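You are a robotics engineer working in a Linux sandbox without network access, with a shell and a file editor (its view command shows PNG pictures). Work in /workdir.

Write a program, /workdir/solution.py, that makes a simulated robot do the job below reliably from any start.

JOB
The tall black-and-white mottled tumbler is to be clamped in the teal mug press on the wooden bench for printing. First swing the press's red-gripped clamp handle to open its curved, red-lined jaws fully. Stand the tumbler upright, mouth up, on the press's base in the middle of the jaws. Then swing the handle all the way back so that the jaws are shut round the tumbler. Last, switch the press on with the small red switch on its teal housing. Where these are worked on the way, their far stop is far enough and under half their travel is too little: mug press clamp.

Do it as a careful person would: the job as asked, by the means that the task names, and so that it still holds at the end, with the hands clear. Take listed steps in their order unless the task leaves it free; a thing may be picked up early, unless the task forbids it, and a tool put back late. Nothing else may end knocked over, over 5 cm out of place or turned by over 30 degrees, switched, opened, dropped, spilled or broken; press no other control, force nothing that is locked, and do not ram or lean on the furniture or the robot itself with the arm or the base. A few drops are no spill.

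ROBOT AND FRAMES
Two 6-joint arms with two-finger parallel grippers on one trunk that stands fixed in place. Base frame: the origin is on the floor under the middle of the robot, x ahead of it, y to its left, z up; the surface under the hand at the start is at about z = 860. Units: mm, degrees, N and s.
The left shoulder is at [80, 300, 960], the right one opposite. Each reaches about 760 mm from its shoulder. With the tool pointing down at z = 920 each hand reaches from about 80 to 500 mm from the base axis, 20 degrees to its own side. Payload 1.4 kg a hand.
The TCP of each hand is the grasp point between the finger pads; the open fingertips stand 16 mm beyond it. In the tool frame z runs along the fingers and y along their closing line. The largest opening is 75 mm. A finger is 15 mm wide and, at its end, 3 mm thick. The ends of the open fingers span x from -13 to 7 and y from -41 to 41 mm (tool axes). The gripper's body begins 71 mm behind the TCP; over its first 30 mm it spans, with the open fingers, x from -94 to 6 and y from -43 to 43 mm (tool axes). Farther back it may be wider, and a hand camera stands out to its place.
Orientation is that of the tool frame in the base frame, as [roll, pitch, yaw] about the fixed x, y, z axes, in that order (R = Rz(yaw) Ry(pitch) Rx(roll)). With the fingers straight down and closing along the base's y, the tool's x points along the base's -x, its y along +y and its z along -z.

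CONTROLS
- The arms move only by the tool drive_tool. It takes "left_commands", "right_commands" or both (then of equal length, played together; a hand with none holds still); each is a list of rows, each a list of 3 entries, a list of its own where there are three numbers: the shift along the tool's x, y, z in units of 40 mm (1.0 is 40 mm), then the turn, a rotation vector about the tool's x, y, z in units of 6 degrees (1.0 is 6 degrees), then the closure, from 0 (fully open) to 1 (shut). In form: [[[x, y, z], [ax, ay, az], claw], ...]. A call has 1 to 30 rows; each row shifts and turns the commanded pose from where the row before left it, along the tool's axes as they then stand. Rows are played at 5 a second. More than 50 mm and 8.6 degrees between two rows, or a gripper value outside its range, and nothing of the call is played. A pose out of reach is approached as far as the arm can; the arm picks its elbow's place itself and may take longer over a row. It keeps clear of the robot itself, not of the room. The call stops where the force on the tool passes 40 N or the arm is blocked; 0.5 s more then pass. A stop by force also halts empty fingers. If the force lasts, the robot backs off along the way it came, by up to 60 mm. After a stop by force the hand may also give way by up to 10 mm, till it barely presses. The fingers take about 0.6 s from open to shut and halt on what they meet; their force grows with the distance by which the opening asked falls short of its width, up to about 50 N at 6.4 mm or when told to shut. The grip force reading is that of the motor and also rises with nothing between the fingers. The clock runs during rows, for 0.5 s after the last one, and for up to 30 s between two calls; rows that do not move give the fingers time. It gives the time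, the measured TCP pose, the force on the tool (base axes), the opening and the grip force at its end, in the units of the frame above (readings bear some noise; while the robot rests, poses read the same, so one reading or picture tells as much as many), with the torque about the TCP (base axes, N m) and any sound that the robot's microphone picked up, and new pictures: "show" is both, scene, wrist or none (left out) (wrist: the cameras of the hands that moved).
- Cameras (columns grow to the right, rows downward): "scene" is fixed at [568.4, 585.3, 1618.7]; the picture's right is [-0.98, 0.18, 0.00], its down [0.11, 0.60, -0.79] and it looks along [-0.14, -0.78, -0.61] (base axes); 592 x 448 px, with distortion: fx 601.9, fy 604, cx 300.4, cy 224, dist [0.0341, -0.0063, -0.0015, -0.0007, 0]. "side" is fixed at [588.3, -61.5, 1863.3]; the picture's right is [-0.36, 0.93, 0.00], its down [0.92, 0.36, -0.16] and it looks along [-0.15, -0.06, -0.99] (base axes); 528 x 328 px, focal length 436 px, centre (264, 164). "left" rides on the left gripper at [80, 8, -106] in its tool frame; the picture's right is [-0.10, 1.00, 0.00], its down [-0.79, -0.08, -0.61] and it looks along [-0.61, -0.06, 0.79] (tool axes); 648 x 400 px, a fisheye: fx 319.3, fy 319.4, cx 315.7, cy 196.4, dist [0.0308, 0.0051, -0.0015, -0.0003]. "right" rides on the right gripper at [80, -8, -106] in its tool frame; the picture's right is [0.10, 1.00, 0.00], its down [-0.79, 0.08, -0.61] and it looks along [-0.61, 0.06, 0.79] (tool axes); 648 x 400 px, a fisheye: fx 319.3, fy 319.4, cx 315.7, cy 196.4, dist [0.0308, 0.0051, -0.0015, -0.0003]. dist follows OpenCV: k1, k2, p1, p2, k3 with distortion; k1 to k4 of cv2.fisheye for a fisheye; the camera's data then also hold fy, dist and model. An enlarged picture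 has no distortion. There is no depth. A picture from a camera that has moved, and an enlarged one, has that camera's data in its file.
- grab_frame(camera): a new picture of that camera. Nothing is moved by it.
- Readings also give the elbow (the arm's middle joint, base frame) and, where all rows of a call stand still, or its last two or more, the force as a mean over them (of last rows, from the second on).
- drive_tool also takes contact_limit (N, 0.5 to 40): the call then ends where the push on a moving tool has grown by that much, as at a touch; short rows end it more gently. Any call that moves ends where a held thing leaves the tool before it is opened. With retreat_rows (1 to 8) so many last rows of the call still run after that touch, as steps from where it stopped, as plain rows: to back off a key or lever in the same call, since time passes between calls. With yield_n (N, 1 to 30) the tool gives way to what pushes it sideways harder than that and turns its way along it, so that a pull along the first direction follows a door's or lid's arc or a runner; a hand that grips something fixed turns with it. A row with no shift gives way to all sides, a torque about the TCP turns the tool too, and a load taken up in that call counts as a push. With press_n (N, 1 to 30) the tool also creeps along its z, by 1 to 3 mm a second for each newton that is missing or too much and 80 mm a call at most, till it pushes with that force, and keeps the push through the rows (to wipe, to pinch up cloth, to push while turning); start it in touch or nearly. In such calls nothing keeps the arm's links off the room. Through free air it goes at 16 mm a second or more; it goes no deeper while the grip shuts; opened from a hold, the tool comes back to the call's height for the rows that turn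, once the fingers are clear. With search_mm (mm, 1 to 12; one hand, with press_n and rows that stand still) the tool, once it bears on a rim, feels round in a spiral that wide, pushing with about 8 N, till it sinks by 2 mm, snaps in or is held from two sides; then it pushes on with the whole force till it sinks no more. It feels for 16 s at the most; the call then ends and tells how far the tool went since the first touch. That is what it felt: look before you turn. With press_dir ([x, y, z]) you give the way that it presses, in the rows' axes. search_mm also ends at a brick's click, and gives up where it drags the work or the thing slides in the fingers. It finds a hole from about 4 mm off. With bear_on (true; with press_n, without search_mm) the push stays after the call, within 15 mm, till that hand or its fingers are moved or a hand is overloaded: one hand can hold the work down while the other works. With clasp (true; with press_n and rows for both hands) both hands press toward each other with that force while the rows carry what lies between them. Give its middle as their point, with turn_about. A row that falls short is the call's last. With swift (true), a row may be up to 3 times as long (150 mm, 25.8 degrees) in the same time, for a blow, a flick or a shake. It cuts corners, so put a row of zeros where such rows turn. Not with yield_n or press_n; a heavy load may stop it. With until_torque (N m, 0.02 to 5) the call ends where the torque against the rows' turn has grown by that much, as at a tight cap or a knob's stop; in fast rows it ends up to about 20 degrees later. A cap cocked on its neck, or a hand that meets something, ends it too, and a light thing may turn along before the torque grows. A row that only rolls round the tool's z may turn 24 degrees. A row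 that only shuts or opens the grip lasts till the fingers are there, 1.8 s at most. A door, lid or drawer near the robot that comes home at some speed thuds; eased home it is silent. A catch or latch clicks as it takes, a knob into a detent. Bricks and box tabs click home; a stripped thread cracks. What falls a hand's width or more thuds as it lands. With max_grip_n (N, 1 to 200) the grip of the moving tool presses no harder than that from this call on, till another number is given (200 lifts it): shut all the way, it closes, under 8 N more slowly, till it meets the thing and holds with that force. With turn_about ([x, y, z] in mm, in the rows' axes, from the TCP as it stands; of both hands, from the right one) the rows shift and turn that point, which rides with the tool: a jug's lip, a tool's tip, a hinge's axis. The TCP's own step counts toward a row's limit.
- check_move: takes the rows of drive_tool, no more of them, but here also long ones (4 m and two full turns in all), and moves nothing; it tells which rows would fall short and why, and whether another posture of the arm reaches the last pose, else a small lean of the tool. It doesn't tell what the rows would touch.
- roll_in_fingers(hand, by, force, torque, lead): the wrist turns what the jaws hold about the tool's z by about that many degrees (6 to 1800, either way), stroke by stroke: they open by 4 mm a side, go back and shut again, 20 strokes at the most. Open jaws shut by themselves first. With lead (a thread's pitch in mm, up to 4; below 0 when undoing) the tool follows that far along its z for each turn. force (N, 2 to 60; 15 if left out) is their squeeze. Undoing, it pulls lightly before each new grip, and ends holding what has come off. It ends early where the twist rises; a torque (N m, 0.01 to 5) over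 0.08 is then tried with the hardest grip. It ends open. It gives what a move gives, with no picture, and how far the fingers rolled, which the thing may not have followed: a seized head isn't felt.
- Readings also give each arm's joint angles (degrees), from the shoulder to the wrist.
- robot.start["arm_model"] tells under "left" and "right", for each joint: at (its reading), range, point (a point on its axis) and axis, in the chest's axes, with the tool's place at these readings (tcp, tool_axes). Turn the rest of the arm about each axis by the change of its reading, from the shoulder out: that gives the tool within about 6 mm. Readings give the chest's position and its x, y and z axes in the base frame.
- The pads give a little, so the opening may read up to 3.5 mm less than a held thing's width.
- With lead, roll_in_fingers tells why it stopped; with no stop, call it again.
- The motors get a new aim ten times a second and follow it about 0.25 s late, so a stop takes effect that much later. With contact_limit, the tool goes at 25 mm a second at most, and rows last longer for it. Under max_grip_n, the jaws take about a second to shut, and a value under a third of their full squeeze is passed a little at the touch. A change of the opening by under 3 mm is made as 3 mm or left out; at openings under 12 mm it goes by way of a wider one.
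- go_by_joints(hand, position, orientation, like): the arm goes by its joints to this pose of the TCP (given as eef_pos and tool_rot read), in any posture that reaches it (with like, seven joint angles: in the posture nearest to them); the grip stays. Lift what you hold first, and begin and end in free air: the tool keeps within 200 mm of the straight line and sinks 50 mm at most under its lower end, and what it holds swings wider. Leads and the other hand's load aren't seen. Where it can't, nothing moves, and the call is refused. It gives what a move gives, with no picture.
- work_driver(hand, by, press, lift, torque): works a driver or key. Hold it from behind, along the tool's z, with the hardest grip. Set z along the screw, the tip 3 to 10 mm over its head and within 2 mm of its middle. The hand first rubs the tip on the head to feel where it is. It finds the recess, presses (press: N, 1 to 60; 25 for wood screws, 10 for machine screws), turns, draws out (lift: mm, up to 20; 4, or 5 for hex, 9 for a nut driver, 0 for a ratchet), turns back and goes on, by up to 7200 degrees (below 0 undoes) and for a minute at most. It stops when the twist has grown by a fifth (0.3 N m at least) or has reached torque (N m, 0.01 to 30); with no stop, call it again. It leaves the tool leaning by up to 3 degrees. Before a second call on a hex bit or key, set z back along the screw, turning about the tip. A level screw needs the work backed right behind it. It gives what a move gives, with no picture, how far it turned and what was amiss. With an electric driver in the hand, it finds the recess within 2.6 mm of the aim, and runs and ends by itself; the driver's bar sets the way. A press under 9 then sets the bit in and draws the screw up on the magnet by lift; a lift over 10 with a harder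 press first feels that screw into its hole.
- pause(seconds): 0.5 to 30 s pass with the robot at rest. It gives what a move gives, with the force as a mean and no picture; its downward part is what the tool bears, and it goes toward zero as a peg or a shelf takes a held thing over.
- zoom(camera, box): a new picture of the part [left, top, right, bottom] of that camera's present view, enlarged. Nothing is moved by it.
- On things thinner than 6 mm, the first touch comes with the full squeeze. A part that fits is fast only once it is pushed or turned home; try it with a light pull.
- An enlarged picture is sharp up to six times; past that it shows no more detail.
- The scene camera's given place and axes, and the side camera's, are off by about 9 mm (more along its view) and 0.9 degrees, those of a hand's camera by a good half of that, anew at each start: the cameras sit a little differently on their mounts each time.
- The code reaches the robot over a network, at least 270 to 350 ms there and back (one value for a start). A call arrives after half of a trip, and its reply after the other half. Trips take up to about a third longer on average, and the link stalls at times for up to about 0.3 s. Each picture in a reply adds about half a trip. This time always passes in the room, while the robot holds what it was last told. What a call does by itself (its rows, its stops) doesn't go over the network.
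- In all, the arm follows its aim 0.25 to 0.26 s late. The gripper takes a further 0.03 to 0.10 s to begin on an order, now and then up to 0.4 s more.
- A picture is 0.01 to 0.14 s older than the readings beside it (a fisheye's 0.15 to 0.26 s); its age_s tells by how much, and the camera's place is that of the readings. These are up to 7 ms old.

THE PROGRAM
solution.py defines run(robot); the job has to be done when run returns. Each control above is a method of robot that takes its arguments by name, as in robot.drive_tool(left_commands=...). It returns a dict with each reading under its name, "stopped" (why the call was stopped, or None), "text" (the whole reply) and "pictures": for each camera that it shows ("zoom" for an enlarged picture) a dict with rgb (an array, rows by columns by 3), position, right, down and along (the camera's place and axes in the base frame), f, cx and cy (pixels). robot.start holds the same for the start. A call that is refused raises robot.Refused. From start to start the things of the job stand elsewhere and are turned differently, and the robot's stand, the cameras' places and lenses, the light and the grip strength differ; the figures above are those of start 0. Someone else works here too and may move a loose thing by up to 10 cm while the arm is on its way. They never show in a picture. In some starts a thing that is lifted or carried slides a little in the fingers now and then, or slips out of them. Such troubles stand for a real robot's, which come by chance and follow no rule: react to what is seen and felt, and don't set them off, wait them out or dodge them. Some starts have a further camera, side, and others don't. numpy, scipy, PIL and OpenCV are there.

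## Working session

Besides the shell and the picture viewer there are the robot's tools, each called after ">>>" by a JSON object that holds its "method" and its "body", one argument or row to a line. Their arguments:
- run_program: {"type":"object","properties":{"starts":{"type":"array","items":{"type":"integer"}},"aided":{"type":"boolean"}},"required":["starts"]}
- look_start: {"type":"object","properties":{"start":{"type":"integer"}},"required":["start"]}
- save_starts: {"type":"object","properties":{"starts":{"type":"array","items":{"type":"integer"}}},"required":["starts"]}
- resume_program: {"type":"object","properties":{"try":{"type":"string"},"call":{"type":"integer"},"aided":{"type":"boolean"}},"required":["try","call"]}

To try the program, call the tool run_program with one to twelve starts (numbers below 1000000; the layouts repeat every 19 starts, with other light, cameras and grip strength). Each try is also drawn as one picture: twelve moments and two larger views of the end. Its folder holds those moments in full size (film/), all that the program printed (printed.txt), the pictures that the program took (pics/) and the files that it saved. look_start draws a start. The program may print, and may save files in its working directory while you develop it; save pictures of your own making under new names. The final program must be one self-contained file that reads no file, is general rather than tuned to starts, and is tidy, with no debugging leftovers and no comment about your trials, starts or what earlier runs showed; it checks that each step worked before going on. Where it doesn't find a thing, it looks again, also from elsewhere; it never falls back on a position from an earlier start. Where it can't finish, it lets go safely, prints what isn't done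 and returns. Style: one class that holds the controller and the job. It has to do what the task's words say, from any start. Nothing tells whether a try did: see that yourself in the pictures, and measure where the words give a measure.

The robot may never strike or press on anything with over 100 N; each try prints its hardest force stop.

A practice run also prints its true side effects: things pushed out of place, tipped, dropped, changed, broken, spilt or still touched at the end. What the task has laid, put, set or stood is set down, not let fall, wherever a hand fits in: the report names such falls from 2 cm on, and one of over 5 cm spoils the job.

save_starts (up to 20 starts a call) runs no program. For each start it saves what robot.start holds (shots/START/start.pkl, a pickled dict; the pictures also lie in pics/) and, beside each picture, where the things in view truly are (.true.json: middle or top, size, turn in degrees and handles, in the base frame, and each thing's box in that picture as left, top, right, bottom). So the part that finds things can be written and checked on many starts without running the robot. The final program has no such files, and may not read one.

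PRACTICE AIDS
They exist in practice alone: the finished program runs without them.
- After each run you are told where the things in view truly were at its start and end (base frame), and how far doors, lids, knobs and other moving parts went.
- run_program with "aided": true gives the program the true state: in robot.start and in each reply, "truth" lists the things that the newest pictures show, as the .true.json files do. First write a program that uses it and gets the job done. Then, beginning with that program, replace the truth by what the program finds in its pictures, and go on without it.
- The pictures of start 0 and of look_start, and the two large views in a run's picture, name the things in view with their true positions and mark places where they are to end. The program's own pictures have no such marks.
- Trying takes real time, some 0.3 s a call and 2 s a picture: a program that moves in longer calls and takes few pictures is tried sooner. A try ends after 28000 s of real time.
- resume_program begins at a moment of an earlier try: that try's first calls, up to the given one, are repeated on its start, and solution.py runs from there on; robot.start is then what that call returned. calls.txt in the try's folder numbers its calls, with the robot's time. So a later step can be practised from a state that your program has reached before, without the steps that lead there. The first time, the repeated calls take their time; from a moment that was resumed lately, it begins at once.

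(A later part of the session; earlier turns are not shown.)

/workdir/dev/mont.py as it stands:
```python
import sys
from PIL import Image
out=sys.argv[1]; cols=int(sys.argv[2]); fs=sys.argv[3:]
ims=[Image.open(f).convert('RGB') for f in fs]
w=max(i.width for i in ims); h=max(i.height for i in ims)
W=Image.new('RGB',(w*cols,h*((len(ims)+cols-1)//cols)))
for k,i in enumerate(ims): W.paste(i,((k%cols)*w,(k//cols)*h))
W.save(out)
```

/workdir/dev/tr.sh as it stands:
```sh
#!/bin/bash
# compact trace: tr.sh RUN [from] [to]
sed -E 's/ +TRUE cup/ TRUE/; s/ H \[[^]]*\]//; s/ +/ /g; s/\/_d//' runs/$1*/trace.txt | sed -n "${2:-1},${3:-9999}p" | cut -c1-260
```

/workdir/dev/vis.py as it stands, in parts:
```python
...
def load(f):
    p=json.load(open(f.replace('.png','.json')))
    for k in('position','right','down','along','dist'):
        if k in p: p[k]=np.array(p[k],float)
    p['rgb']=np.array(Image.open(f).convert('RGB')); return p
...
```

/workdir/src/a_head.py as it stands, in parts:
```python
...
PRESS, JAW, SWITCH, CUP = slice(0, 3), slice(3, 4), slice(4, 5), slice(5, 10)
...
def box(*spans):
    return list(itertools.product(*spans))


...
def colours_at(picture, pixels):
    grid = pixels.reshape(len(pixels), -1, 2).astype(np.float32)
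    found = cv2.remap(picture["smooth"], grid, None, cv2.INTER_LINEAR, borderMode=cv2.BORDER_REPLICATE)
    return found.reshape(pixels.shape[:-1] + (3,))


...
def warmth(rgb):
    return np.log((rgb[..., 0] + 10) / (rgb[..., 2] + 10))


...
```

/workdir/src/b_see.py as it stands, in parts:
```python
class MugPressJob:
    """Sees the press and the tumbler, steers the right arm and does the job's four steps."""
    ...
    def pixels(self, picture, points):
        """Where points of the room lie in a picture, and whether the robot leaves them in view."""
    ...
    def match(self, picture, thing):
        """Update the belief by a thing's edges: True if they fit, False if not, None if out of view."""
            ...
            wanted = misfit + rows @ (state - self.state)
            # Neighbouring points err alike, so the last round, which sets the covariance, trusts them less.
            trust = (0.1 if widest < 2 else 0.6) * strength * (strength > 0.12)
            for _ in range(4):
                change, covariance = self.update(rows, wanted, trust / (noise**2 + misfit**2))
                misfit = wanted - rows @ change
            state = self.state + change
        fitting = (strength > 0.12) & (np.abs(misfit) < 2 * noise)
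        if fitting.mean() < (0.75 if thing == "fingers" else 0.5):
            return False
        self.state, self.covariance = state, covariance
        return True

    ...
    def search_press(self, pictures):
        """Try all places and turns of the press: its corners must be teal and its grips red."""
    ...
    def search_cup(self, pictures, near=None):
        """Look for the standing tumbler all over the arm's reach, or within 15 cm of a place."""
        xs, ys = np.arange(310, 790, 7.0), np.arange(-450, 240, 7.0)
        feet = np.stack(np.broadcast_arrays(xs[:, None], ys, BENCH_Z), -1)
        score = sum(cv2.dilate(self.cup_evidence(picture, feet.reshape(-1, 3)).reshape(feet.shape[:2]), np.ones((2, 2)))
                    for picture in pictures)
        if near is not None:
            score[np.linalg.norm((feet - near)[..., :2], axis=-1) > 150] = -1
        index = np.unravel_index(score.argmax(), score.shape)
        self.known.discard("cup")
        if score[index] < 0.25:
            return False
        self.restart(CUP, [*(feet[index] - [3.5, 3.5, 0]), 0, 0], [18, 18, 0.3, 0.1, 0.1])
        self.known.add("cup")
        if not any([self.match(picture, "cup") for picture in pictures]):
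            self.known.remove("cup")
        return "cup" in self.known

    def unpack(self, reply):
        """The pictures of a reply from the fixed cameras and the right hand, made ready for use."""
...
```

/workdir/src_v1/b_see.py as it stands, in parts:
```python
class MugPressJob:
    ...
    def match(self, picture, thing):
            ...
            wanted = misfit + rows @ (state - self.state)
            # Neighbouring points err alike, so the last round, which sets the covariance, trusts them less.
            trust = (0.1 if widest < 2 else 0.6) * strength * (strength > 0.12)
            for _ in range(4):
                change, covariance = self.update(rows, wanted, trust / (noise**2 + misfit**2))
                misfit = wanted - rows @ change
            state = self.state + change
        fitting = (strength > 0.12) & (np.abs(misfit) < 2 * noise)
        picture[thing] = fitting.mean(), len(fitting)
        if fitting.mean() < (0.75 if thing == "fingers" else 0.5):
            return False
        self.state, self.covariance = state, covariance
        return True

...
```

```bash
cd /workdir && dev/tr.sh 017_start54 104 140; cat dev/debug.py
```

```text
 57sc[p:+0.88/247 c:+0.91/75] 58ri[slide0/0.84 p:+0.76/155 c:+0.81/26] P [ 646.5 -158. -0.7 40.3 -0. ] cup [462.5 -86.1 875.1] [-0.7 0.8] inhand [-1.2 -0.4 -1.5] TRUE [456.0, -90.0] tilt 2 foot 873.0 press [640.0, -160.0] 0.0 jaw 40.0 sw -0.0
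 route 9 gap 70 38 38 top 990 [ 501.6 -151.3 990. 18.6 15. ]
169.0 stand_cup/seat_cup/carry 9 [ 501.6 -151.3 987.9 18.9 15.5] lead [ 0. 0.1 -1.6 -2.4 0.2 -0.2] F [-4.6 -0.6 -1.9] o 68.5 g 54.4 
 59sc[p:+0.87/247 c:+0.93/75] 60ri[slide0/0.85 p:+0.78/167 c:+0.88/26] P [ 646.5 -157.9 -0.7 40.3 -0. ] cup [ 500.3 -152.9 875.7] [0.3 0.6] inhand [-0.9 -0.6 -2.2] TRUE [494.0, -157.0] tilt 1 foot 874.0 press [640.0, -160.0] 0.0 jaw 40.0 sw -0.0
171.7 stand_cup/seat_cup/servo 3 [ 513.7 -146.9 1007.1 18.5 15.1] lead [ 0. -0.1 -1.5 -2.1 -0.1 0.2] F [-5.8 -1.2 -3. ] o 68.5 g 53.4 
 61sc[p:+0.89/247 c:+0.91/74] 62ri[slide0/0.82 p:+0.78/126 c:+0.88/26] P [ 646.5 -157.9 -0.7 40.3 -0. ] cup [ 511.6 -148.1 893.7] [ 0.1 -0.2] inhand [-0.9 -0.6 -2.6] TRUE [506.0, -152.0] tilt 0 foot 893.0 press [640.0, -160.0] 0.0 jaw 40.0 sw -0.0
 INJECT slip row 0 of 6
174.7 stand_cup/seat_cup/servo 4 [ 554.8 -144.6 1026.3 17.9 11.9] lead [ 0. 0.5 -0.5 -0.6 0.6 -0.4] F [-5.5 -0.4 0.2] o 68.7 g 54.0 
 63sc[p:+0.86/231 c:-0.30/70] 64ri[slide45/0.64 p:+0.61/106 c:-0.15/27] 65sc[p:+0.87/231 c:-0.27/70 c:-0.30/67] 66ri[slide-3/0.64 p:+0.61/105 c:-0.04/26 slide9/0.69 c:+0.56/25] P [ 646.6 -158. -0.7 40.3 -0. ] cup [ 540.4 -147.6 863.8] [10. 2.3] inhand [50.3 0.
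179.8 stand_cup/seat_cup/servo 6 [ 547.3 -147.4 1049. 17.7 3.4] lead [ 0.1 -1.6 -0.8 -4.8 0.8 -0.5] F [ 3.5 0.6 -3.4] o 68.2 g 51.3 
 67sc[p:+0.87/239 c:-0.11/80] 68ri[slide-3/0.60 p:+0.70/53 c:-0.16/25] 69sc[p:+0.88/239 c:-0.13/78 c:-0.38/82] 70ri[slide0/0.60 p:+0.84/51 c:-0.04/24 slide6/0.58 c:+0.58/24] P [ 646.7 -157.9 -0.7 40.3 -0. ] cup [ 532.3 -153. 881.6] [8.8 2.9] inhand [ 53.6 0.1 
 INJECT slip row 0 of 7
184.8 stand_cup/seat_cup/servo 5 [ 555.3 -148.2 1081. 17.1 -8.5] lead [ 0.3 0.8 0.1 -2.6 0.5 0.3] F [-1.9 -0.4 2.9] o 67.6 g 53.1 
 71sc[p:+0.87/232 c:-0.28/72] 72ri[slide21/0.80 p:?0.00/0 c:-0.00/25] 73sc[p:+0.86/232 c:-0.27/71 c:-0.20/71] 74ri[slide0/0.80 p:?0.00/0 c:-0.04/24 slide18/0.79 c:-0.22/23] P [ 646.7 -157.9 -0.7 40.3 -0. ] cup [ 554.4 -149. 890.5] [-2.5 -0.8] inhand [ 74.4 0.4
188.9 stand_cup/seat_cup/servo 2 [ 551.5 -147.7 1080.5 17.1 -4.8] lead [ 0.3 -1.3 -1.4 -2.5 0.6 -0.1] F [ 0.8 -0.3 -5.6] o 67.6 g 53.1 
 75sc[p:+0.85/236 c:-0.25/65] 76ri[slide0/0.78 p:?0.00/0 c:-0.00/25] 77sc[p:+0.89/236 c:-0.23/65 c:-0.23/64] 78ri[slide0/0.78 p:?0.00/0 c:-0.00/25 slide12/0.81 c:-0.00/25] P [ 646.7 -157.9 -0.7 40.2 -0. ] cup [ 545.3 -150.4 890.3] [1. 0.5] inhand [ 74.4 0.4 -1
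194.6 stand_cup/seat_cup/servo 9 [ 627.5 -139.1 1063.2 16. 0.2] lead [-0.7 1.4 -2.1 -7.8 1.3 -2. ] F [-14.2 -1.6 2. ] o 66.4 g 54.1 
 79sc[p:+0.82/176 c:-0.40/50] 80ri[slide-15/0.32 p:-0.47/38 c:-0.04/26] 81sc[p:+0.81/176 c:-0.44/50 c:-0.46/54] 82ri[slide0/0.32 p:-0.47/38 c:-0.04/26 slide-36/0.20 c:-0.20/20] P [ 646.7 -157.9 -0.7 40.2 -0. ] cup [ 614.8 -140. 888.9] [ 6.6 -0.8] inhand [ 59.5
199.4 stand_cup/seat_cup/servo 4 [ 629.9 -141.7 1063.9 15.9 -2.5] lead [-0.7 2.2 -0.6 -7.8 1.9 -2.8] F [-10.7 -0.3 8.2] o 66.4 g 54.6 
 83sc[p:+0.82/180 c:+0.50/36] 84ri[slide24/0.37 p:-0.43/37 c:-0.00/19] 85sc[p:+0.82/184 c:+0.51/47 c:+0.59/44] 86ri[slide6/0.34 p:?0.00/0 c:-0.00/18 slide-3/0.44 c:+0.60/15] P [ 646.7 -158.7 -0.8 40.2 -0. ] cup [ 571.2 -139.5 869.6] [25.3 -2.5] inhand [ 80. 5.
 INJECT slip row 5 of 14
205.6 stand_cup/seat_cup/servo 12 [ 659.1 -152.4 1129.1 11.5 -28.4] lead [-0.1 0.8 -0.6 -0.7 -0.2 -0.2] F [-6.5 -1. 0.9] o 0.0 g 41.8 
206.9 stand_cup/let_go/relax 1 [ 658.8 -152. 1129.5 11.5 -28.4] lead [-0.1 0.1 -0.1 -0. -0.1 -0. ] F [-0.2 0.9 0.2] o 0.0 g 42.0 
209.6 stand_cup/let_go/grip 0 [ 658.9 -152.1 1129.3 11.5 -28.4] lead [-0. 0.1 -0. -0. -0. -0. ] F [-0.5 -0. 0.5] o 74.8 g 0.1 
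212.4 stand_cup/let_go/back_off 7 [ 582.9 -171.5 1122.5 11. -27.7] lead [ 0.4 -1. 0.5 -0.1 0.8 -0.5] F [ 5.4 0.5 -1.1] o 74.8 g 0.1 
 87sc[p:+0.76/180 c:-0.22/74] 88ri[p:?0.00/0 c:-0.27/15] 89sc[p:+0.77/180 c:-0.14/72 c:-0.24/85] 90ri[p:?0.00/0 c:-0.27/15 c:-0.40/15] P [ 646.7 -158.7 -0.8 40.2 -0. ] cup [ 649.5 -157.3 882. ] [0. 0.] inhand [142.3 11.3 2.1] TRUE [577.0, -169.0] tilt 89 foot 
216.9 stand_cup/pick_cup/grip 0 [ 582.7 -171.4 1122.4 11. -27.6] lead [ 0.4 -0.9 0.4 -0.3 0.8 -0.5] F [ 3.8 0.1 -0.7] o 74.8 g 0.1 
223.0 stand_cup/pick_cup/close_in_/servo 24 [ 559.5 -151.9 978.3 -6.8 17.1] lead [ 0.3 0.5 -0.6 0.5 0.7 0.5] F [-5. -3.2 -1. ] o 74.8 g 0.1 
 91ri[p:+0.61/236 c:-0.11/65] 92sc[p:+0.79/173 c:-0.28/85 c:-0.27/86] 93ri[p:+0.66/219 c:-0.14/63 c:-0.16/57] P [ 647.1 -158.8 -0.8 40.2 -0. ] cup [ 649.5 -157.3 882. ] [0. 0.] inhand [-37.6 3.6 85.5] TRUE [577.0, -169.0] tilt 89 foot 864.0 press [640.0, -160.
226.8 stand_cup/pick_cup/close_in_/servo 2 [ 559.5 -146.7 990. -6.3 16.1] lead [ 0.2 -1. -0.2 -0.2 0.2 0.2] F [ 0.1 -0. -2.9] o 74.8 g 0.1 
 94ri[p:+0.67/210 c:-0.22/46] 95sc[p:+0.79/173 c:-0.28/85 c:-0.28/81] 96ri[p:+0.68/210 c:-0.17/46 c:-0.17/46] P [ 647.1 -158.8 -0.8 40.2 -0. ] cup [ 649.5 -157.3 882. ] [0. 0.] inhand [-31.6 -0.7 85. ] TRUE [577.0, -169.0] tilt 89 foot 864.0 press [640.0, -160
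231.3 stand_cup/pick_cup/close_in_/servo 6 [ 610.7 -155.8 986.8 -6.9 16. ] lead [-0.1 0.4 -0.3 0.1 -0.3 -0.4] F [-6.3 -1.8 -0.2] o 74.8 g 0.1 
 97ri[p:+0.70/174 c:-0.13/46] 98sc[p:+0.81/159 c:-0.31/29 c:-0.36/45] 99ri[p:+0.71/169 c:-0.13/46 c:-0.13/46] P [ 647.2 -159.1 -0.8 40.2 -0. ] cup [ 649.5 -157.3 882. ] [0. 0.] inhand [-19.2 1.7 35.5] TRUE [577.0, -169.0] tilt 89 foot 864.0 press [640.0, -160.
234.9 stand_cup/pick_cup/close_in_/servo 1 [ 609.6 -151.7 995.6 -6.3 15.2] lead [ 0.1 -0.9 -0.2 -0.1 -0.1 0.1] F [ 1.6 0.3 -2.6] o 74.8 g 0.0 
 100ri[p:+0.78/146 c:-0.09/45] 101sc[p:+0.81/160 c:-0.42/52 c:-0.38/50] 102ri[p:+0.78/147 c:-0.09/45 c:-0.11/44] P [ 647.2 -158.8 -0.8 40.2 -0. ] cup [ 649.5 -157.3 882. ] [0. 0.] inhand [-12.2 0.3 38. ] TRUE [577.0, -169.0] tilt 89 foot 864.0 press [640.0, -1
238.9 stand_cup/pick_cup/close_in_/servo 4 [ 650. -159.4 994.3 -6.4 15.3] lead [-0. 0.7 -0.5 0.3 -0.1 -0.1] F [-7.2 -1.9 -0.5] o 74.8 g 0.0 
 103ri[p:+0.72/109 c:-0.12/25] 104sc[p:+0.80/152 c:-0.18/49 c:-0.33/21] 105ri[p:+0.78/110 c:-0.12/25 c:-0.12/25] P [ 647.3 -159. -0.8 40.2 -0. ] cup [ 649.5 -157.3 882. ] [0. 0.] inhand [-1.7 1.3 -0.4] TRUE [577.0, -169.0] tilt 89 foot 864.0 press [640.0, -160

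# ======================= debug wrapper (dev only) =======================
import inspect, pickle, traceback, time
np.set_printoptions(precision=1, suppress=True, linewidth=220)
class Debug(MugPressJob):
    n = 0; calls = 0
    def __init__(s, robot):
        s.f = open('trace.txt', 'w'); s.T = {}; s.last = {}; s.marks=[]
        super().__init__(robot); s.take(robot.start)
    def p(s, *a): print(*a, file=s.f, flush=True)
    def take(s, reply):
        s.T = {t['name']: t for t in reply.get('truth', []) or []}
    def where(s):
        return '/'.join(f.function[:9] for f in inspect.stack(0)[::-1] if f.function not in ('run', 'where', 'drive', 'follow', 'go', 'look', '<lambda>', '<module>', 'with_cup', 'errand','match','<listcomp>') and f.filename == __file__)[-38:]
    def drive(s, commands, **k):
        r = super().drive(commands, **k); s.take(r); s.calls += 1
        heard = [l for l in r['text'].split('\n') if l.startswith('heard')]
        lead = joints_for(s.command[None])[0][0] - s.joints()
        s.p('%5.1f' % r['clock'], s.where(), len(commands), stance_of(s.tool()), 'lead', lead, 'F', np.array(r.get('right_mean force', r['right_contact_force'])), 'o', r['right_opening'], 'g', r['right_gripper_force'], r['stopped'] or '', *heard)
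        return r
    def match(s, pic, thing):
        t0=time.time(); r = super().match(pic, thing); q = pic.get(thing, (0, 0)); pic.setdefault('log', []).append('%s:%s%.2f/%d' % (thing[0], {True: '+', False: '-', None: '?'}[r], *q))
        return r
    def report(s, pics):
        F = s.frames(); txt = ''
        for p in pics:
            if p.get('done'): continue
            p['done'] = 1; s.n += 1; txt += ' %d%s[%s]' % (s.n, p['name'][:2], ' '.join(p.get('log', [])))
            Image.fromarray(overlay(s, p)).save('v%03d_%s.png' % (s.n, p['name']))
        if not txt: return
        T = s.T; e = ''
        if 'tall tumbler' in T: t = T['tall tumbler']; e += ' TRUE cup %s tilt %s foot %s' % (t['centre'][:2], t['tilt'], t['foot_top_z'][0])
        if 'mug press cuff' in T: e += ' press %s %s' % (T['mug press cuff']['top'][:2], T['mug press cuff']['yaw'] + 90)
        if 'mug press clamp' in T: e += ' jaw %s' % T['mug press clamp']['now']
        if 'mug press power switch' in T: e += ' sw %s' % T['mug press power switch']['now']
        s.p('     ', txt, 'P', s.state[:5], 'cup', spot(F[TUMBLER], np.array([0, 0, 105.]))-[0,0,105], np.degrees(F[TUMBLER][:2, 2]), 'inhand', spot(np.linalg.inv(F[TOOL]) @ F[TUMBLER], np.array([0, 0, HOLD_HEIGHT])), 'H', s.state[HAND], e)
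    def unpack(s, reply):
        P = super().unpack(reply); s.pending = getattr(s, 'pending', []) + P
        if reply.get('truth'): s.T.update({t['name']: t for t in reply['truth']})
        return P
    def flush(s):
        P, s.pending = getattr(s, 'pending', []), []; s.report(P)
    def route(s, goal, step):
        s.flush(); t0 = time.time(); r = super().route(goal, step); g = s.clearance(r); s.p('      route', len(r), 'gap %.0f %.0f %.0f' % (g[0], g.min(), g[-1]), 'top %.0f' % r[:, 2].max(), goal); return r
_drive = Debug.drive
def _d(s, commands, **k): s.flush(); return _drive(s, commands, **k)
Debug.drive = _d
def run(robot):
    j = Debug(robot)
    try: j.run()
    except Exception: j.p(traceback.format_exc()); print(traceback.format_exc()[-600:])
    j.flush(); j.p('mount', j.state[MOUNT], 'dead', j.dead_band.ravel()); print('t', j.readings['clock'], 'pics', j.n)
```

```bash
cd /workdir && dev/tr.sh 017_start38 130 158; ls runs/017_start38 | tail -12
```

```text
218.8 stand_cup/pick_cup/close_in_/relax 1 [ 541.7 -148.7 978.2 17.2 14.7] lead [-0.2 -0.1 -0. 0.6 -0.6 -0.1] F [-0.9 0.2 1.6] o 74.9 g 0.0 
221.3 stand_cup/pick_cup/close_in_/grip 0 [ 541.5 -148. 978.2 17.3 14.7] lead [-0.3 -0.1 -0. 0.6 -0.6 -0.1] F [-2.1 -0.6 0.2] o 65.2 g 50.1 
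223.2 stand_cup/seat_cup/carry/servo 2 [ 541.7 -148.9 1000.2 16.7 13.4] lead [-0.2 -1.7 -1.4 -1.2 -0.8 -0. ] F [ 1. -0.1 -5.5] o 65.2 g 49.7 
 67sc[p:+0.87/238 c:+0.79/75] 68ri[slide0/0.72 p:+0.77/127 c:+0.88/24] P [ 688.9 -156.8 -0.2 40.2 0. ] cup [ 539.8 -150.3 879.9] [-0.6 -0.6] inhand [ 4.1 -0.1 -1.8] TRUE [541.0, -154.0] tilt 1 foot 879.0 press [690.0, -160.0] 0.0 jaw 39.8 sw -0.0
 route 3 gap 39 38 38 top 990 [ 543.9 -151.2 990. 17.1 15. ]
 INJECT slip row 1 of 5
227.6 stand_cup/seat_cup/carry 3 [ 552. -149.3 1016.1 17. 11. ] lead [-0.4 -0.2 -0.3 0.1 -1.1 -0.3] F [-4.2 -0.4 0.8] o 66.6 g 49.8 
 69sc[p:+0.89/238 c:+0.68/81] 70ri[slide33/0.83 p:+0.71/109 c:+0.92/24] P [ 689. -156.9 -0.3 40.1 0. ] cup [ 545.9 -150.7 863.8] [-0.1 -0.1] inhand [38.2 0.4 1.2] TRUE [547.0, -153.0] tilt 1 foot 860.0 press [690.0, -160.0] 0.0 jaw 39.8 sw -0.0
 INJECT slip row 1 of 6
230.6 stand_cup/seat_cup/servo 4 [ 557. -144.8 1049.5 16.8 10.4] lead [-0.1 -1.4 -1.4 -0.8 -0.9 -0. ] F [-1.6 -0.9 -3.9] o 66.6 g 49.2 
 71sc[p:+0.89/238 c:+0.62/74] 72ri[slide30/0.77 p:+0.69/83 c:+0.57/23] P [ 689.1 -157. -0.3 40.1 0. ] cup [ 538.3 -149.6 866.7] [2.5 0.2] inhand [69.7 0.6 -5. ] TRUE [540.0, -156.0] tilt 2 foot 860.0 press [690.0, -160.0] 0.0 jaw 39.8 sw -0.0
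 INJECT slip row 1 of 6
233.5 stand_cup/seat_cup/servo 4 [ 570.1 -142.6 1096.1 17. 4.9] lead [-0.5 -0. -0.5 0.6 -1.2 -0. ] F [-1.7 -0.3 -0.7] o 0.0 g 38.8 
235.0 stand_cup/let_go/relax 1 [ 570.4 -141.9 1097.4 16.6 4.6] lead [-0.3 -0. 0. 0.3 -0.7 -0.1] F [-1.3 -0.7 0.9] o 0.0 g 38.8 
238.0 stand_cup/let_go/grip 0 [ 570.6 -143. 1097.6 16.4 4.6] lead [-0.2 -0. 0. 0.3 -0.8 -0. ] F [-0.7 -0.2 0.1] o 74.9 g 0.0 
240.7 stand_cup/let_go/back_off 7 [ 492.9 -163.4 1084. 16.3 6.1] lead [-0.5 -1.3 0.3 2.2 -1.2 -0. ] F [4.4 0.5 0.8] o 74.9 g 0.0 
 73sc[p:+0.87/238 c:+0.61/114] 74ri[p:+1.00/26 c:+0.95/38] P [ 689.3 -156.8 -0.3 40.1 0. ] cup [ 544.7 -157.7 860. ] [0.1 0. ] inhand [102. -5.4 60.5] TRUE [546.0, -161.0] tilt 0 foot 860.0 press [690.0, -160.0] 0.0 jaw 39.8 sw -0.0
243.9 stand_cup/pick_cup/grip 0 [ 493.9 -164. 1082.2 16.5 5.7] lead [-0.4 -1.2 0.3 2. -1. 0. ] F [3.3 0.6 0.4] o 74.9 g 0.0 
 route 11 gap 21 21 39 top 1130 [ 448.6 -185.9 975. 16.4 15. ]
 INJECT nudge [86.1 33.4]
247.5 stand_cup/pick_cup/travel 6 [ 419.5 -176.2 1053.3 9.7 2.3] lead [-0.6 -1.2 0.8 0.4 -1.1 -0.4] F [3.7 0.1 1.4] o 74.9 g 0.0 
 75sc[p:+0.86/221 c:-0.01/99] 76ri[p:+0.79/47 c:-0.00/51] 77sc[p:+0.86/221 c:-0.02/99] 78ri[p:+0.81/52 c:-0.06/51] P [ 689.1 -156.8 -0.3 40.1 0. ] cup [ 630.7 -124.4 860. ] [0.1 0. ] inhand [ 67.2 16.4 218.9] TRUE [546.0, -161.0] tilt 0 foot 860.0 press [690.0
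251.2 give_up/let_go/relax 1 [ 421.8 -174.7 1050.9 9.2 2.7] lead [-0.6 -0.7 -0.1 0.8 -1.1 -0. ] F [-1.4 -2.1 0. ] o 74.9 g 0.1 
253.5 give_up/let_go/grip 0 [ 421.8 -174.6 1051. 9.3 2.6] lead [-0.5 -0.7 -0. 0.8 -0.9 -0. ] F [-1.3 -1.7 0. ] o 74.9 g 0.0 
256.3 give_up/let_go/back_off 7 [ 341.7 -184.8 1038. 9.6 4.2] lead [-0.8 -1.7 0.1 2.5 -1.2 -0. ] F [2.8 0.4 1.9] o 74.9 g 0.1 
 79sc[p:+0.89/238] 80ri[p:+0.88/101] 81sc[p:+0.87/238 c:-0.21/116] 82ri[p:+0.85/91 c:-0.18/73] P [ 689.1 -156.8 -0.3 40.1 0. ] cup [649.5 71.5 860. ] [0. 0.] inhand [ 31.3 203.9 348.6] TRUE [546.0, -161.0] tilt 0 foot 860.0 press [690.0, -160.0] 0.0 jaw 39.8 s
 route 9 gap 106 91 109 top 1060 [ 330. -300. 1060. 0. 45.]
262.9 give_up/withdraw/travel 9 [ 323.7 -295.7 1049.8 -0.2 47.2] lead [-1.3 0.8 -1.4 1.4 -1.3 -1.5] F [-1.8 1.7 -3.3] o 74.9 g 0.1 
 83sc[p:+0.87/238] 84ri[p:+0.69/390] 85sc[p:+0.88/238 c:+0.59/116] 86ri[p:+0.69/390 c:+0.81/89] P [ 688.7 -157.2 -0.2 40.1 0. ] cup [ 544.6 -158.9 860. ] [0. 0.] inhand [-111.4 130.3 212.2] TRUE [546.0, -161.0] tilt 0 foot 860.0 press [690.0, -160.0] 0.0 jaw 3
v075_scene.png
v076_right.png
v077_scene.png
v078_right.png
v079_scene.png
v080_right.png
v081_scene.png
v082_right.png
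v083_scene.png
v084_right.png
v085_scene.png
v086_right.png
```

```bash
cd /workdir && python dev/mont.py /tmp/m.png 2 runs/017_start38/v077_scene.png runs/017_start38/v078_right.png runs/017_start38/v081_scene.png runs/017_start38/v082_right.png
```

```text
(no output)
```

View /tmp/m.png

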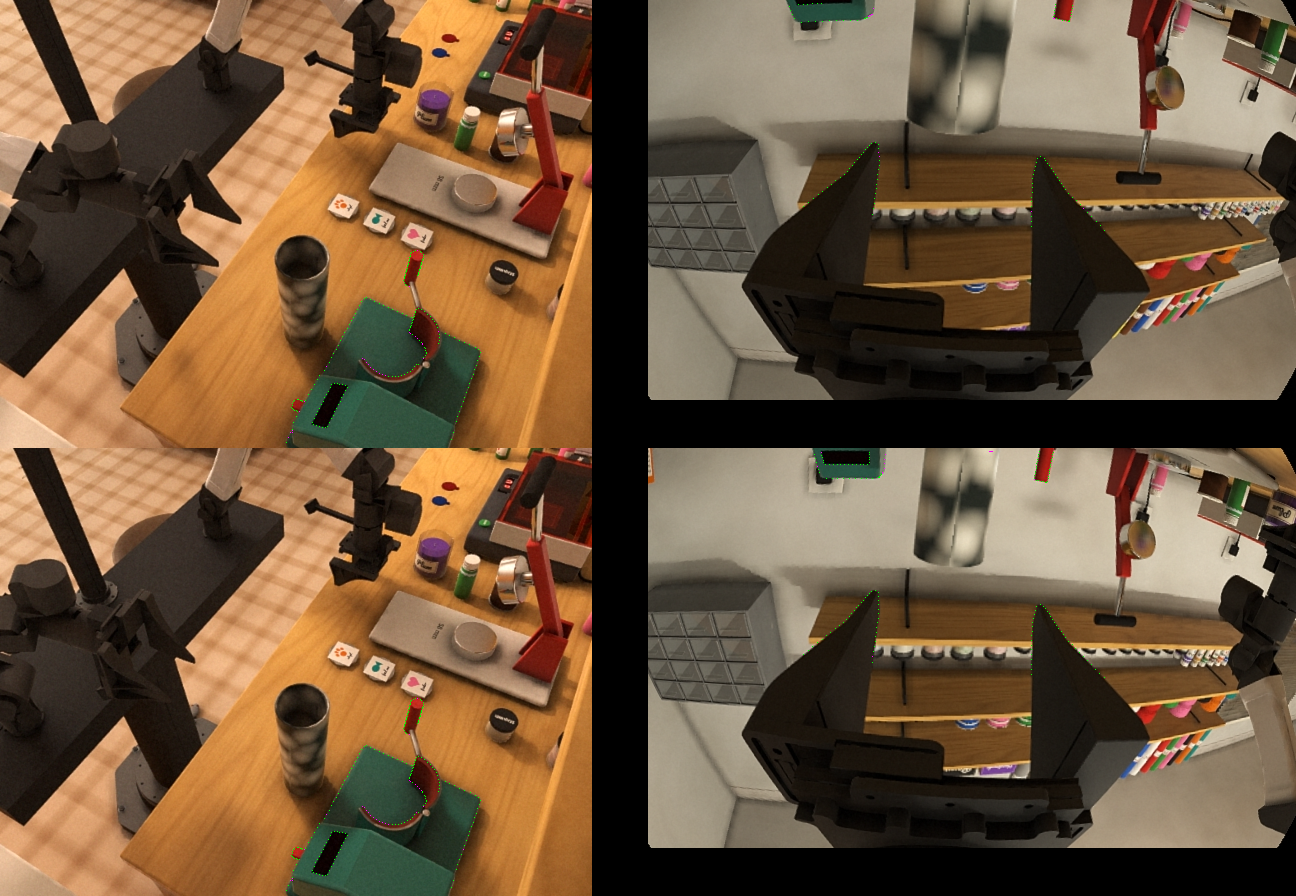

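>>> {"method": "save_starts", "body": {
  "starts": [100,101,102,103,104,105,106,107,108,109,110,111,112,113,114,115,116,117,118,119]
}}

```text
shots/100: start.pkl, pics/000_scene.true.json, pics/000_right.true.json, pics/000_left.true.json, pics/000_side.true.json
shots/101: start.pkl, pics/000_scene.true.json, pics/000_right.true.json, pics/000_left.true.json, pics/000_side.true.json
shots/102: start.pkl, pics/000_scene.true.json, pics/000_right.true.json, pics/000_left.true.json, pics/000_side.true.json
shots/103: start.pkl, pics/000_scene.true.json, pics/000_right.true.json, pics/000_left.true.json, pics/000_side.true.json
shots/104: start.pkl, pics/000_scene.true.json, pics/000_right.true.json, pics/000_left.true.json, pics/000_side.true.json
shots/105: start.pkl, pics/000_scene.true.json, pics/000_right.true.json, pics/000_left.true.json, pics/000_side.true.json
shots/106: start.pkl, pics/000_scene.true.json, pics/000_right.true.json, pics/000_left.true.json, pics/000_side.true.json
shots/107: start.pkl, pics/000_scene.true.json, pics/000_right.true.json, pics/000_left.true.json, pics/000_side.true.json
shots/108: start.pkl, pics/000_scene.true.json, pics/000_right.true.json, pics/000_left.true.json, pics/000_side.true.json
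shots/109: start.pkl, pics/000_scene.true.json, pics/000_right.true.json, pics/000_left.true.json, pics/000_side.true.json
shots/110: start.pkl, pics/000_scene.true.json, pics/000_right.true.json, pics/000_left.true.json, pics/000_side.true.json
shots/111: start.pkl, pics/000_scene.true.json, pics/000_right.true.json, pics/000_left.true.json, pics/000_side.true.json
shots/112: start.pkl, pics/000_scene.true.json, pics/000_right.true.json, pics/000_left.true.json, pics/000_side.true.json
shots/113: start.pkl, pics/000_scene.true.json, pics/000_right.true.json, pics/000_left.true.json, pics/000_side.true.json
shots/114: start.pkl, pics/000_scene.true.json, pics/000_right.true.json, pics/000_left.true.json, pics/000_side.true.json
shots/115: start.pkl, pics/000_scene.true.json, pics/000_right.true.json, pics/000_left.true.json, pics/000_side.true.json
shots/116: start.pkl, pics/000_scene.true.json, pics/000_right.true.json, pics/000_left.true.json, pics/000_side.true.json
shots/117: start.pkl, pics/000_scene.true.json, pics/000_right.true.json, pics/000_left.true.json, pics/000_side.true.json
shots/118: start.pkl, pics/000_scene.true.json, pics/000_right.true.json, pics/000_left.true.json, pics/000_side.true.json
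shots/119: start.pkl, pics/000_scene.true.json, pics/000_right.true.json, pics/000_left.true.json, pics/000_side.true.json
```

>>> {"method": "save_starts", "body": {
  "starts": [38,120,121,122,123,124,125,126,127,128,129,130,131,132,133,134,135,136,137,138]
}}

```text
shots/38: start.pkl, pics/000_scene.true.json, pics/000_right.true.json, pics/000_left.true.json, pics/000_side.true.json
shots/120: start.pkl, pics/000_scene.true.json, pics/000_right.true.json, pics/000_left.true.json, pics/000_side.true.json
shots/121: start.pkl, pics/000_scene.true.json, pics/000_right.true.json, pics/000_left.true.json, pics/000_side.true.json
shots/122: start.pkl, pics/000_scene.true.json, pics/000_right.true.json, pics/000_left.true.json, pics/000_side.true.json
shots/123: start.pkl, pics/000_scene.true.json, pics/000_right.true.json, pics/000_left.true.json, pics/000_side.true.json
shots/124: start.pkl, pics/000_scene.true.json, pics/000_right.true.json, pics/000_left.true.json, pics/000_side.true.json
shots/125: start.pkl, pics/000_scene.true.json, pics/000_right.true.json, pics/000_left.true.json, pics/000_side.true.json
shots/126: start.pkl, pics/000_scene.true.json, pics/000_right.true.json, pics/000_left.true.json, pics/000_side.true.json
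shots/127: start.pkl, pics/000_scene.true.json, pics/000_right.true.json, pics/000_left.true.json, pics/000_side.true.json
shots/128: start.pkl, pics/000_scene.true.json, pics/000_right.true.json, pics/000_left.true.json, pics/000_side.true.json
shots/129: start.pkl, pics/000_scene.true.json, pics/000_right.true.json, pics/000_left.true.json, pics/000_side.true.json
shots/130: start.pkl, pics/000_scene.true.json, pics/000_right.true.json, pics/000_left.true.json, pics/000_side.true.json
shots/131: start.pkl, pics/000_scene.true.json, pics/000_right.true.json, pics/000_left.true.json, pics/000_side.true.json
shots/132: start.pkl, pics/000_scene.true.json, pics/000_right.true.json, pics/000_left.true.json, pics/000_side.true.json
shots/133: start.pkl, pics/000_scene.true.json, pics/000_right.true.json, pics/000_left.true.json, pics/000_side.true.json
shots/134: start.pkl, pics/000_scene.true.json, pics/000_right.true.json, pics/000_left.true.json, pics/000_side.true.json
shots/135: start.pkl, pics/000_scene.true.json, pics/000_right.true.json, pics/000_left.true.json, pics/000_side.true.json
shots/136: start.pkl, pics/000_scene.true.json, pics/000_right.true.json, pics/000_left.true.json, pics/000_side.true.json
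shots/137: start.pkl, pics/000_scene.true.json, pics/000_right.true.json, pics/000_left.true.json, pics/000_side.true.json
shots/138: start.pkl, pics/000_scene.true.json, pics/000_right.true.json, pics/000_left.true.json, pics/000_side.true.json
```

```bash
cd /workdir && cat dev/off1.py; ls shots/0 shots/0/pics; cat shots/0/pics/000_scene.true.json | head -c 1500
```

```text
import sys,pickle,json,time,types
exec(open('src/a_head.py').read()+open('src/b_see.py').read())
from PIL import Image
np.set_printoptions(precision=1,suppress=True,linewidth=200)
for s in range(19):
    st=pickle.load(open(f'shots/{s}/start.pkl','rb')); T={}
    for c in('scene','side','right','left'):
        for t in json.load(open(f'shots/{s}/pics/000_{c}.true.json'))['things']: T[t['name']]=t
    line='%2d'%s
    for cams in(('side','scene'),('scene',)):
        t0=time.time(); j=MugPressJob(types.SimpleNamespace(start=st)); P=j.unpack(st); f=j.match(P[-1],'fingers'); fx=[p for p in P if p['name'] in cams]
        a=j.search_press(fx); b=j.search_cup(fx)
        cu=T['mug press cuff']['top'] if 'mug press cuff' in T else [690,-160]
        line+=' | P %d %s %s C %d %.2f %s %s'%(a,j.state[PRESS]-[cu[0],cu[1],0],[round(float(p.get('press',[0])[0]),2) for p in fx],b,j.last_score,j.state[CUP][:2]-T['tall tumbler']['centre'][:2]-(j.state[PRESS][:2]-cu[:2]),[round(float(p.get('cup',[0])[0]),2) for p in fx])
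    print(line,'F %.2f %.1fs'%(P[-1]['fingers'][0],time.time()-t0))
shots/0:
pics
start.pkl

shots/0/pics:
000_left.json
000_left.png
000_left.true.json
000_right.json
000_right.png
000_right.true.json
000_scene.json
000_scene.png
000_scene.true.json
000_side.json
000_side.png
000_side.true.json
{"time_s": 0.0, "things": [{"name": "mug press clamp", "centre": [663.0, -125.0, 928.0], "handles": [[593.0, -105.0, 960.0]], "moves": "turns", "axis": [0.0, 0.0, -1.0], "pivot": [742.0, -169.0, 860.0], "now": 0.0, "shut_open": [0.0, 40.0], "box": [107, 274, 211, 326]}, {"name": "tall tumbler", "centre": [467.0, -26.0, 965.0], "size": [74.0, 74.0, 210.0], "yaw": -40.0, "tilt": 0, "foot_top_z": [860.0, 1070.0], "box": [262, 243, 316, 378]}, {"name": "mug press cuff", "top": [690.0, -160.0, 882.0], "size": [96.0, 96.0], "yaw": -90.0}, {"name": "mug press power switch", "centre": [610.0, -288.0, 912.0], "handles": [[605.0, -288.0, 910.0]], "moves": "turns", "axis": [0.0, 1.0, 0.0], "pivot": [620.0, -288.0, 916.0], "now": -0.0, "shut_open": [0.0, 44.0], "box": [184, 238, 195, 247]}, {"name": "jar candle", "centre": [547.0, 412.0, 900.0], "size": [72.0, 72.0, 80.0], "yaw": -12.0, "tilt": 0, "foot_top_z": [860.0, 940.0]}, {"name": "badge blank", "centre": [490.0, 100.0, 864.0], "size": [58.0, 58.0, 8.0], "yaw": 90.0, "tilt": 0, "foot_top_z": [860.0, 868.0], "box": [268, 413, 309, 452]}, {"name": "craft paint bottle", "centre": [635.0, 370.0, 907.0], "size": [34.0, 32.0, 95.0], "yaw": -160.0, "tilt": 0, "foot_top_z": [860.0, 955.0]}, {"name": "badge blank", "centre": [565.0, 100.0, 864.0], "size": [58.0, 58.0, 8.0], "yaw": 90.0, "tilt": 0, "foot_top_z": [860.0, 868.0], "box": [215, 421, 256, 454]}, {"name": "craft bench column 3 top drawer", "centre": [592.0, 275.0, 706.0], "handles
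```

```bash
cd /workdir && cat > dev/off7.py <<'EOF'
import sys,pickle,json,time,types,os
src=open('src/a_head.py').read()+open('src/b_see.py').read()
src=src.replace("        if fitting.mean() <","        picture[thing] = fitting.mean(), len(fitting)\n        if fitting.mean() <").replace("        if score[index] < 0.25","        self.last_score=score[index]\n        if score[index] < 0.25")
exec(src)
from multiprocessing import Pool
np.set_printoptions(precision=1,suppress=True,linewidth=200)
def one(s):
    st=pickle.load(open(f'shots/{s}/start.pkl','rb')); T={}
    for c in('scene','side','right','left'):
        for t in json.load(open(f'shots/{s}/pics/000_{c}.true.json'))['things']: T[t['name']]=t
    line='%3d'%s; R={}
    for cams in(('side','scene'),('scene',)):
        j=MugPressJob(types.SimpleNamespace(start=st)); P=j.unpack(st); f=j.match(P[-1],'fingers'); fx=[p for p in P if p['name'] in cams]
        a=j.search_press(fx); b=j.search_cup(fx)
        cu=T['mug press cuff']['top'] if 'mug press cuff' in T else [j.state[0],-160]
        e=np.linalg.norm(j.state[CUP][:2]-T['tall tumbler']['centre'][:2]-(j.state[PRESS][:2]-cu[:2]))
        line+=' | P%d %2.0f %s C%d %.2f %3.0f %s'%(a,np.linalg.norm(j.state[PRESS][:2]-cu[:2]),' '.join('%.2f'%p.get('press',[0])[0] for p in fx),b,j.last_score,e,' '.join('%.2f'%p.get('cup',[0])[0] for p in fx))
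        R[len(cams)]=(a,b,j.last_score,e,[p.get('cup',[0])[0] for p in fx],[p.get('press',[0])[0] for p in fx])
    line+=' F %.2f'%P[-1].get('fingers',[0])[0]
    j=MugPressJob(types.SimpleNamespace(start=st)); P=j.unpack(st); W={}
    c=np.array(T['tall tumbler']['centre'])
    for p in P:
        g=np.array(box(np.arange(330,560,15),np.arange(-330,0,15),[860.])); px,seen=j.pixels(p,g); col=colours_at(p,px)[seen]
        w=np.median(col,0) if len(col) else np.zeros(3)
        g=c+np.array(box((-15,0,15),(-15,0,15),np.arange(-60,90,10))); px,seen=j.pixels(p,g); col=colours_at(p,px)[seen]
        t=np.median(warmth(col)) if len(col)>20 else np.nan
        W[p['name']]=(w,warmth(w),t)
        line+=' %s %.2f/%.2f'%(p['name'][:2],warmth(w),t)
    return s,line,R,W
S=sorted(int(d) for d in os.listdir('shots'))
with Pool(os.cpu_count()) as p: out=p.map(one,S)
pickle.dump(out,open('/tmp/off7.pkl','wb'))
for s,line,R,W in out:
    if 'all' in sys.argv or not all(R[k][0] and R[k][1] and R[k][3]<15 for k in R): print(line)
for k in (2,1): print(k,'press',sum(o[2][k][0] for o in out),'cup',sum(o[2][k][1] and o[2][k][3]<15 for o in out),'wrong',sum(o[2][k][1] and o[2][k][3]>=15 for o in out),'of',len(out),'score %.2f'%np.mean([o[2][k][2] for o in out]),'cupfit %.2f'%np.mean([o[2][k][4][-1] for o in out]),'pressfit %.2f min %.2f'%(np.mean([o[2][k][5][-1] for o in out]),np.min([o[2][k][5][-1] for o in out])))
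for n in('side','scene','right'):
    a=np.array([o[3][n][1:] for o in out]); print(n,'wood',np.percentile(a[:,0],[0,10,50,90,100]).round(2).tolist(),end=' '); a=a[np.isfinite(a[:,1])]
    if len(a)>3: print('cup',np.percentile(a[:,1],[0,10,50,90,100]).round(2).tolist(),'corr %.2f'%np.corrcoef(a.T)[0,1],'diff',np.percentile(a[:,0]-a[:,1],[0,10,50,90,100]).round(2).tolist())
    else: print()
EOF
nproc; OMP_NUM_THREADS=1 python dev/off7.py
```

```text
2
  2 | P1  6 0.81 0.81 C1 1.35   2 0.96 0.57 | P1  6 0.81 C0 0.42 423 0.22 F 0.90 si 0.97/0.23 sc 0.84/0.33 ri 0.73/0.33
  9 | P1  2 0.87 0.84 C1 0.89   2 0.82 0.00 | P1  5 0.83 C0 0.52 468 0.31 F 0.97 si 0.75/0.08 sc 0.66/nan ri 0.35/0.25
 11 | P1  4 0.85 0.82 C1 1.49   2 0.86 0.86 | P1 12 0.82 C0 0.47 182 0.00 F 0.94 si 0.85/0.10 sc 0.82/0.15 ri 0.83/0.22
 38 | P1  3 0.90 0.90 C1 0.76   1 0.89 0.64 | P1  2 0.89 C0 0.25 470 0.00 F 1.00 si 0.88/0.31 sc 1.07/0.64 ri 0.94/0.47
107 | P1  2 0.82 0.82 C1 1.45   2 0.75 0.81 | P1  9 0.80 C0 0.40 165 0.32 F 0.99 si 0.92/0.18 sc 0.92/0.50 ri 0.84/nan
127 | P1 24 0.60 0.90 C1 1.62  18 0.57 0.17 | P0 708 0.00 C1 0.50 703 0.60 F 0.95 si 0.76/0.19 sc 0.79/0.28 ri 0.77/0.20
2 press 59 cup 58 wrong 1 of 59 score 1.77 cupfit 0.74 pressfit 0.85 min 0.67
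1 press 58 cup 53 wrong 1 of 59 score 0.80 cupfit 0.73 pressfit 0.83 min 0.00
side wood [0.55, 0.74, 0.85, 0.93, 0.98] cup [-0.01, 0.06, 0.16, 0.25, 0.42] corr 0.58 diff [0.34, 0.61, 0.7, 0.74, 0.76]
scene wood [0.46, 0.59, 0.81, 0.92, 1.07] cup [0.01, 0.12, 0.25, 0.39, 0.64] corr 0.41 diff [0.2, 0.35, 0.52, 0.69, 0.74]
right wood [0.35, 0.46, 0.77, 0.88, 0.94] cup [0.04, 0.12, 0.22, 0.37, 0.47] corr -0.23 diff [0.06, 0.16, 0.57, 0.69, 0.75]
```

```bash
cd /workdir && python dev/mont.py /tmp/m.png 2 shots/127/pics/000_scene.png shots/127/pics/000_side.png shots/127/pics/000_right.png shots/107/pics/000_scene.png; cat shots/127/pics/000_scene.json shots/127/pics/000_side.json
```

```text
{"position": [741.9, -850.5, 1810.3], "right": [0.9413, 0.3377, 0.0], "down": [0.2438, -0.6796, -0.6918], "along": [-0.2336, 0.6512, -0.7221], "f": 601.9, "cx": 300.4, "cy": 224.0, "fy": 604.0, "dist": [0.0341, -0.0063, -0.0015, -0.0007, 0], "model": "radial", "age_s": 0.055}{"position": [623.5, -163.5, 1843.4], "right": [0.1032, 0.9947, 0.0], "down": [0.9726, -0.1009, -0.2096], "along": [-0.2085, 0.0216, -0.9778], "f": 383.1, "cx": 264.0, "cy": 164.0, "age_s": 0.098}
```

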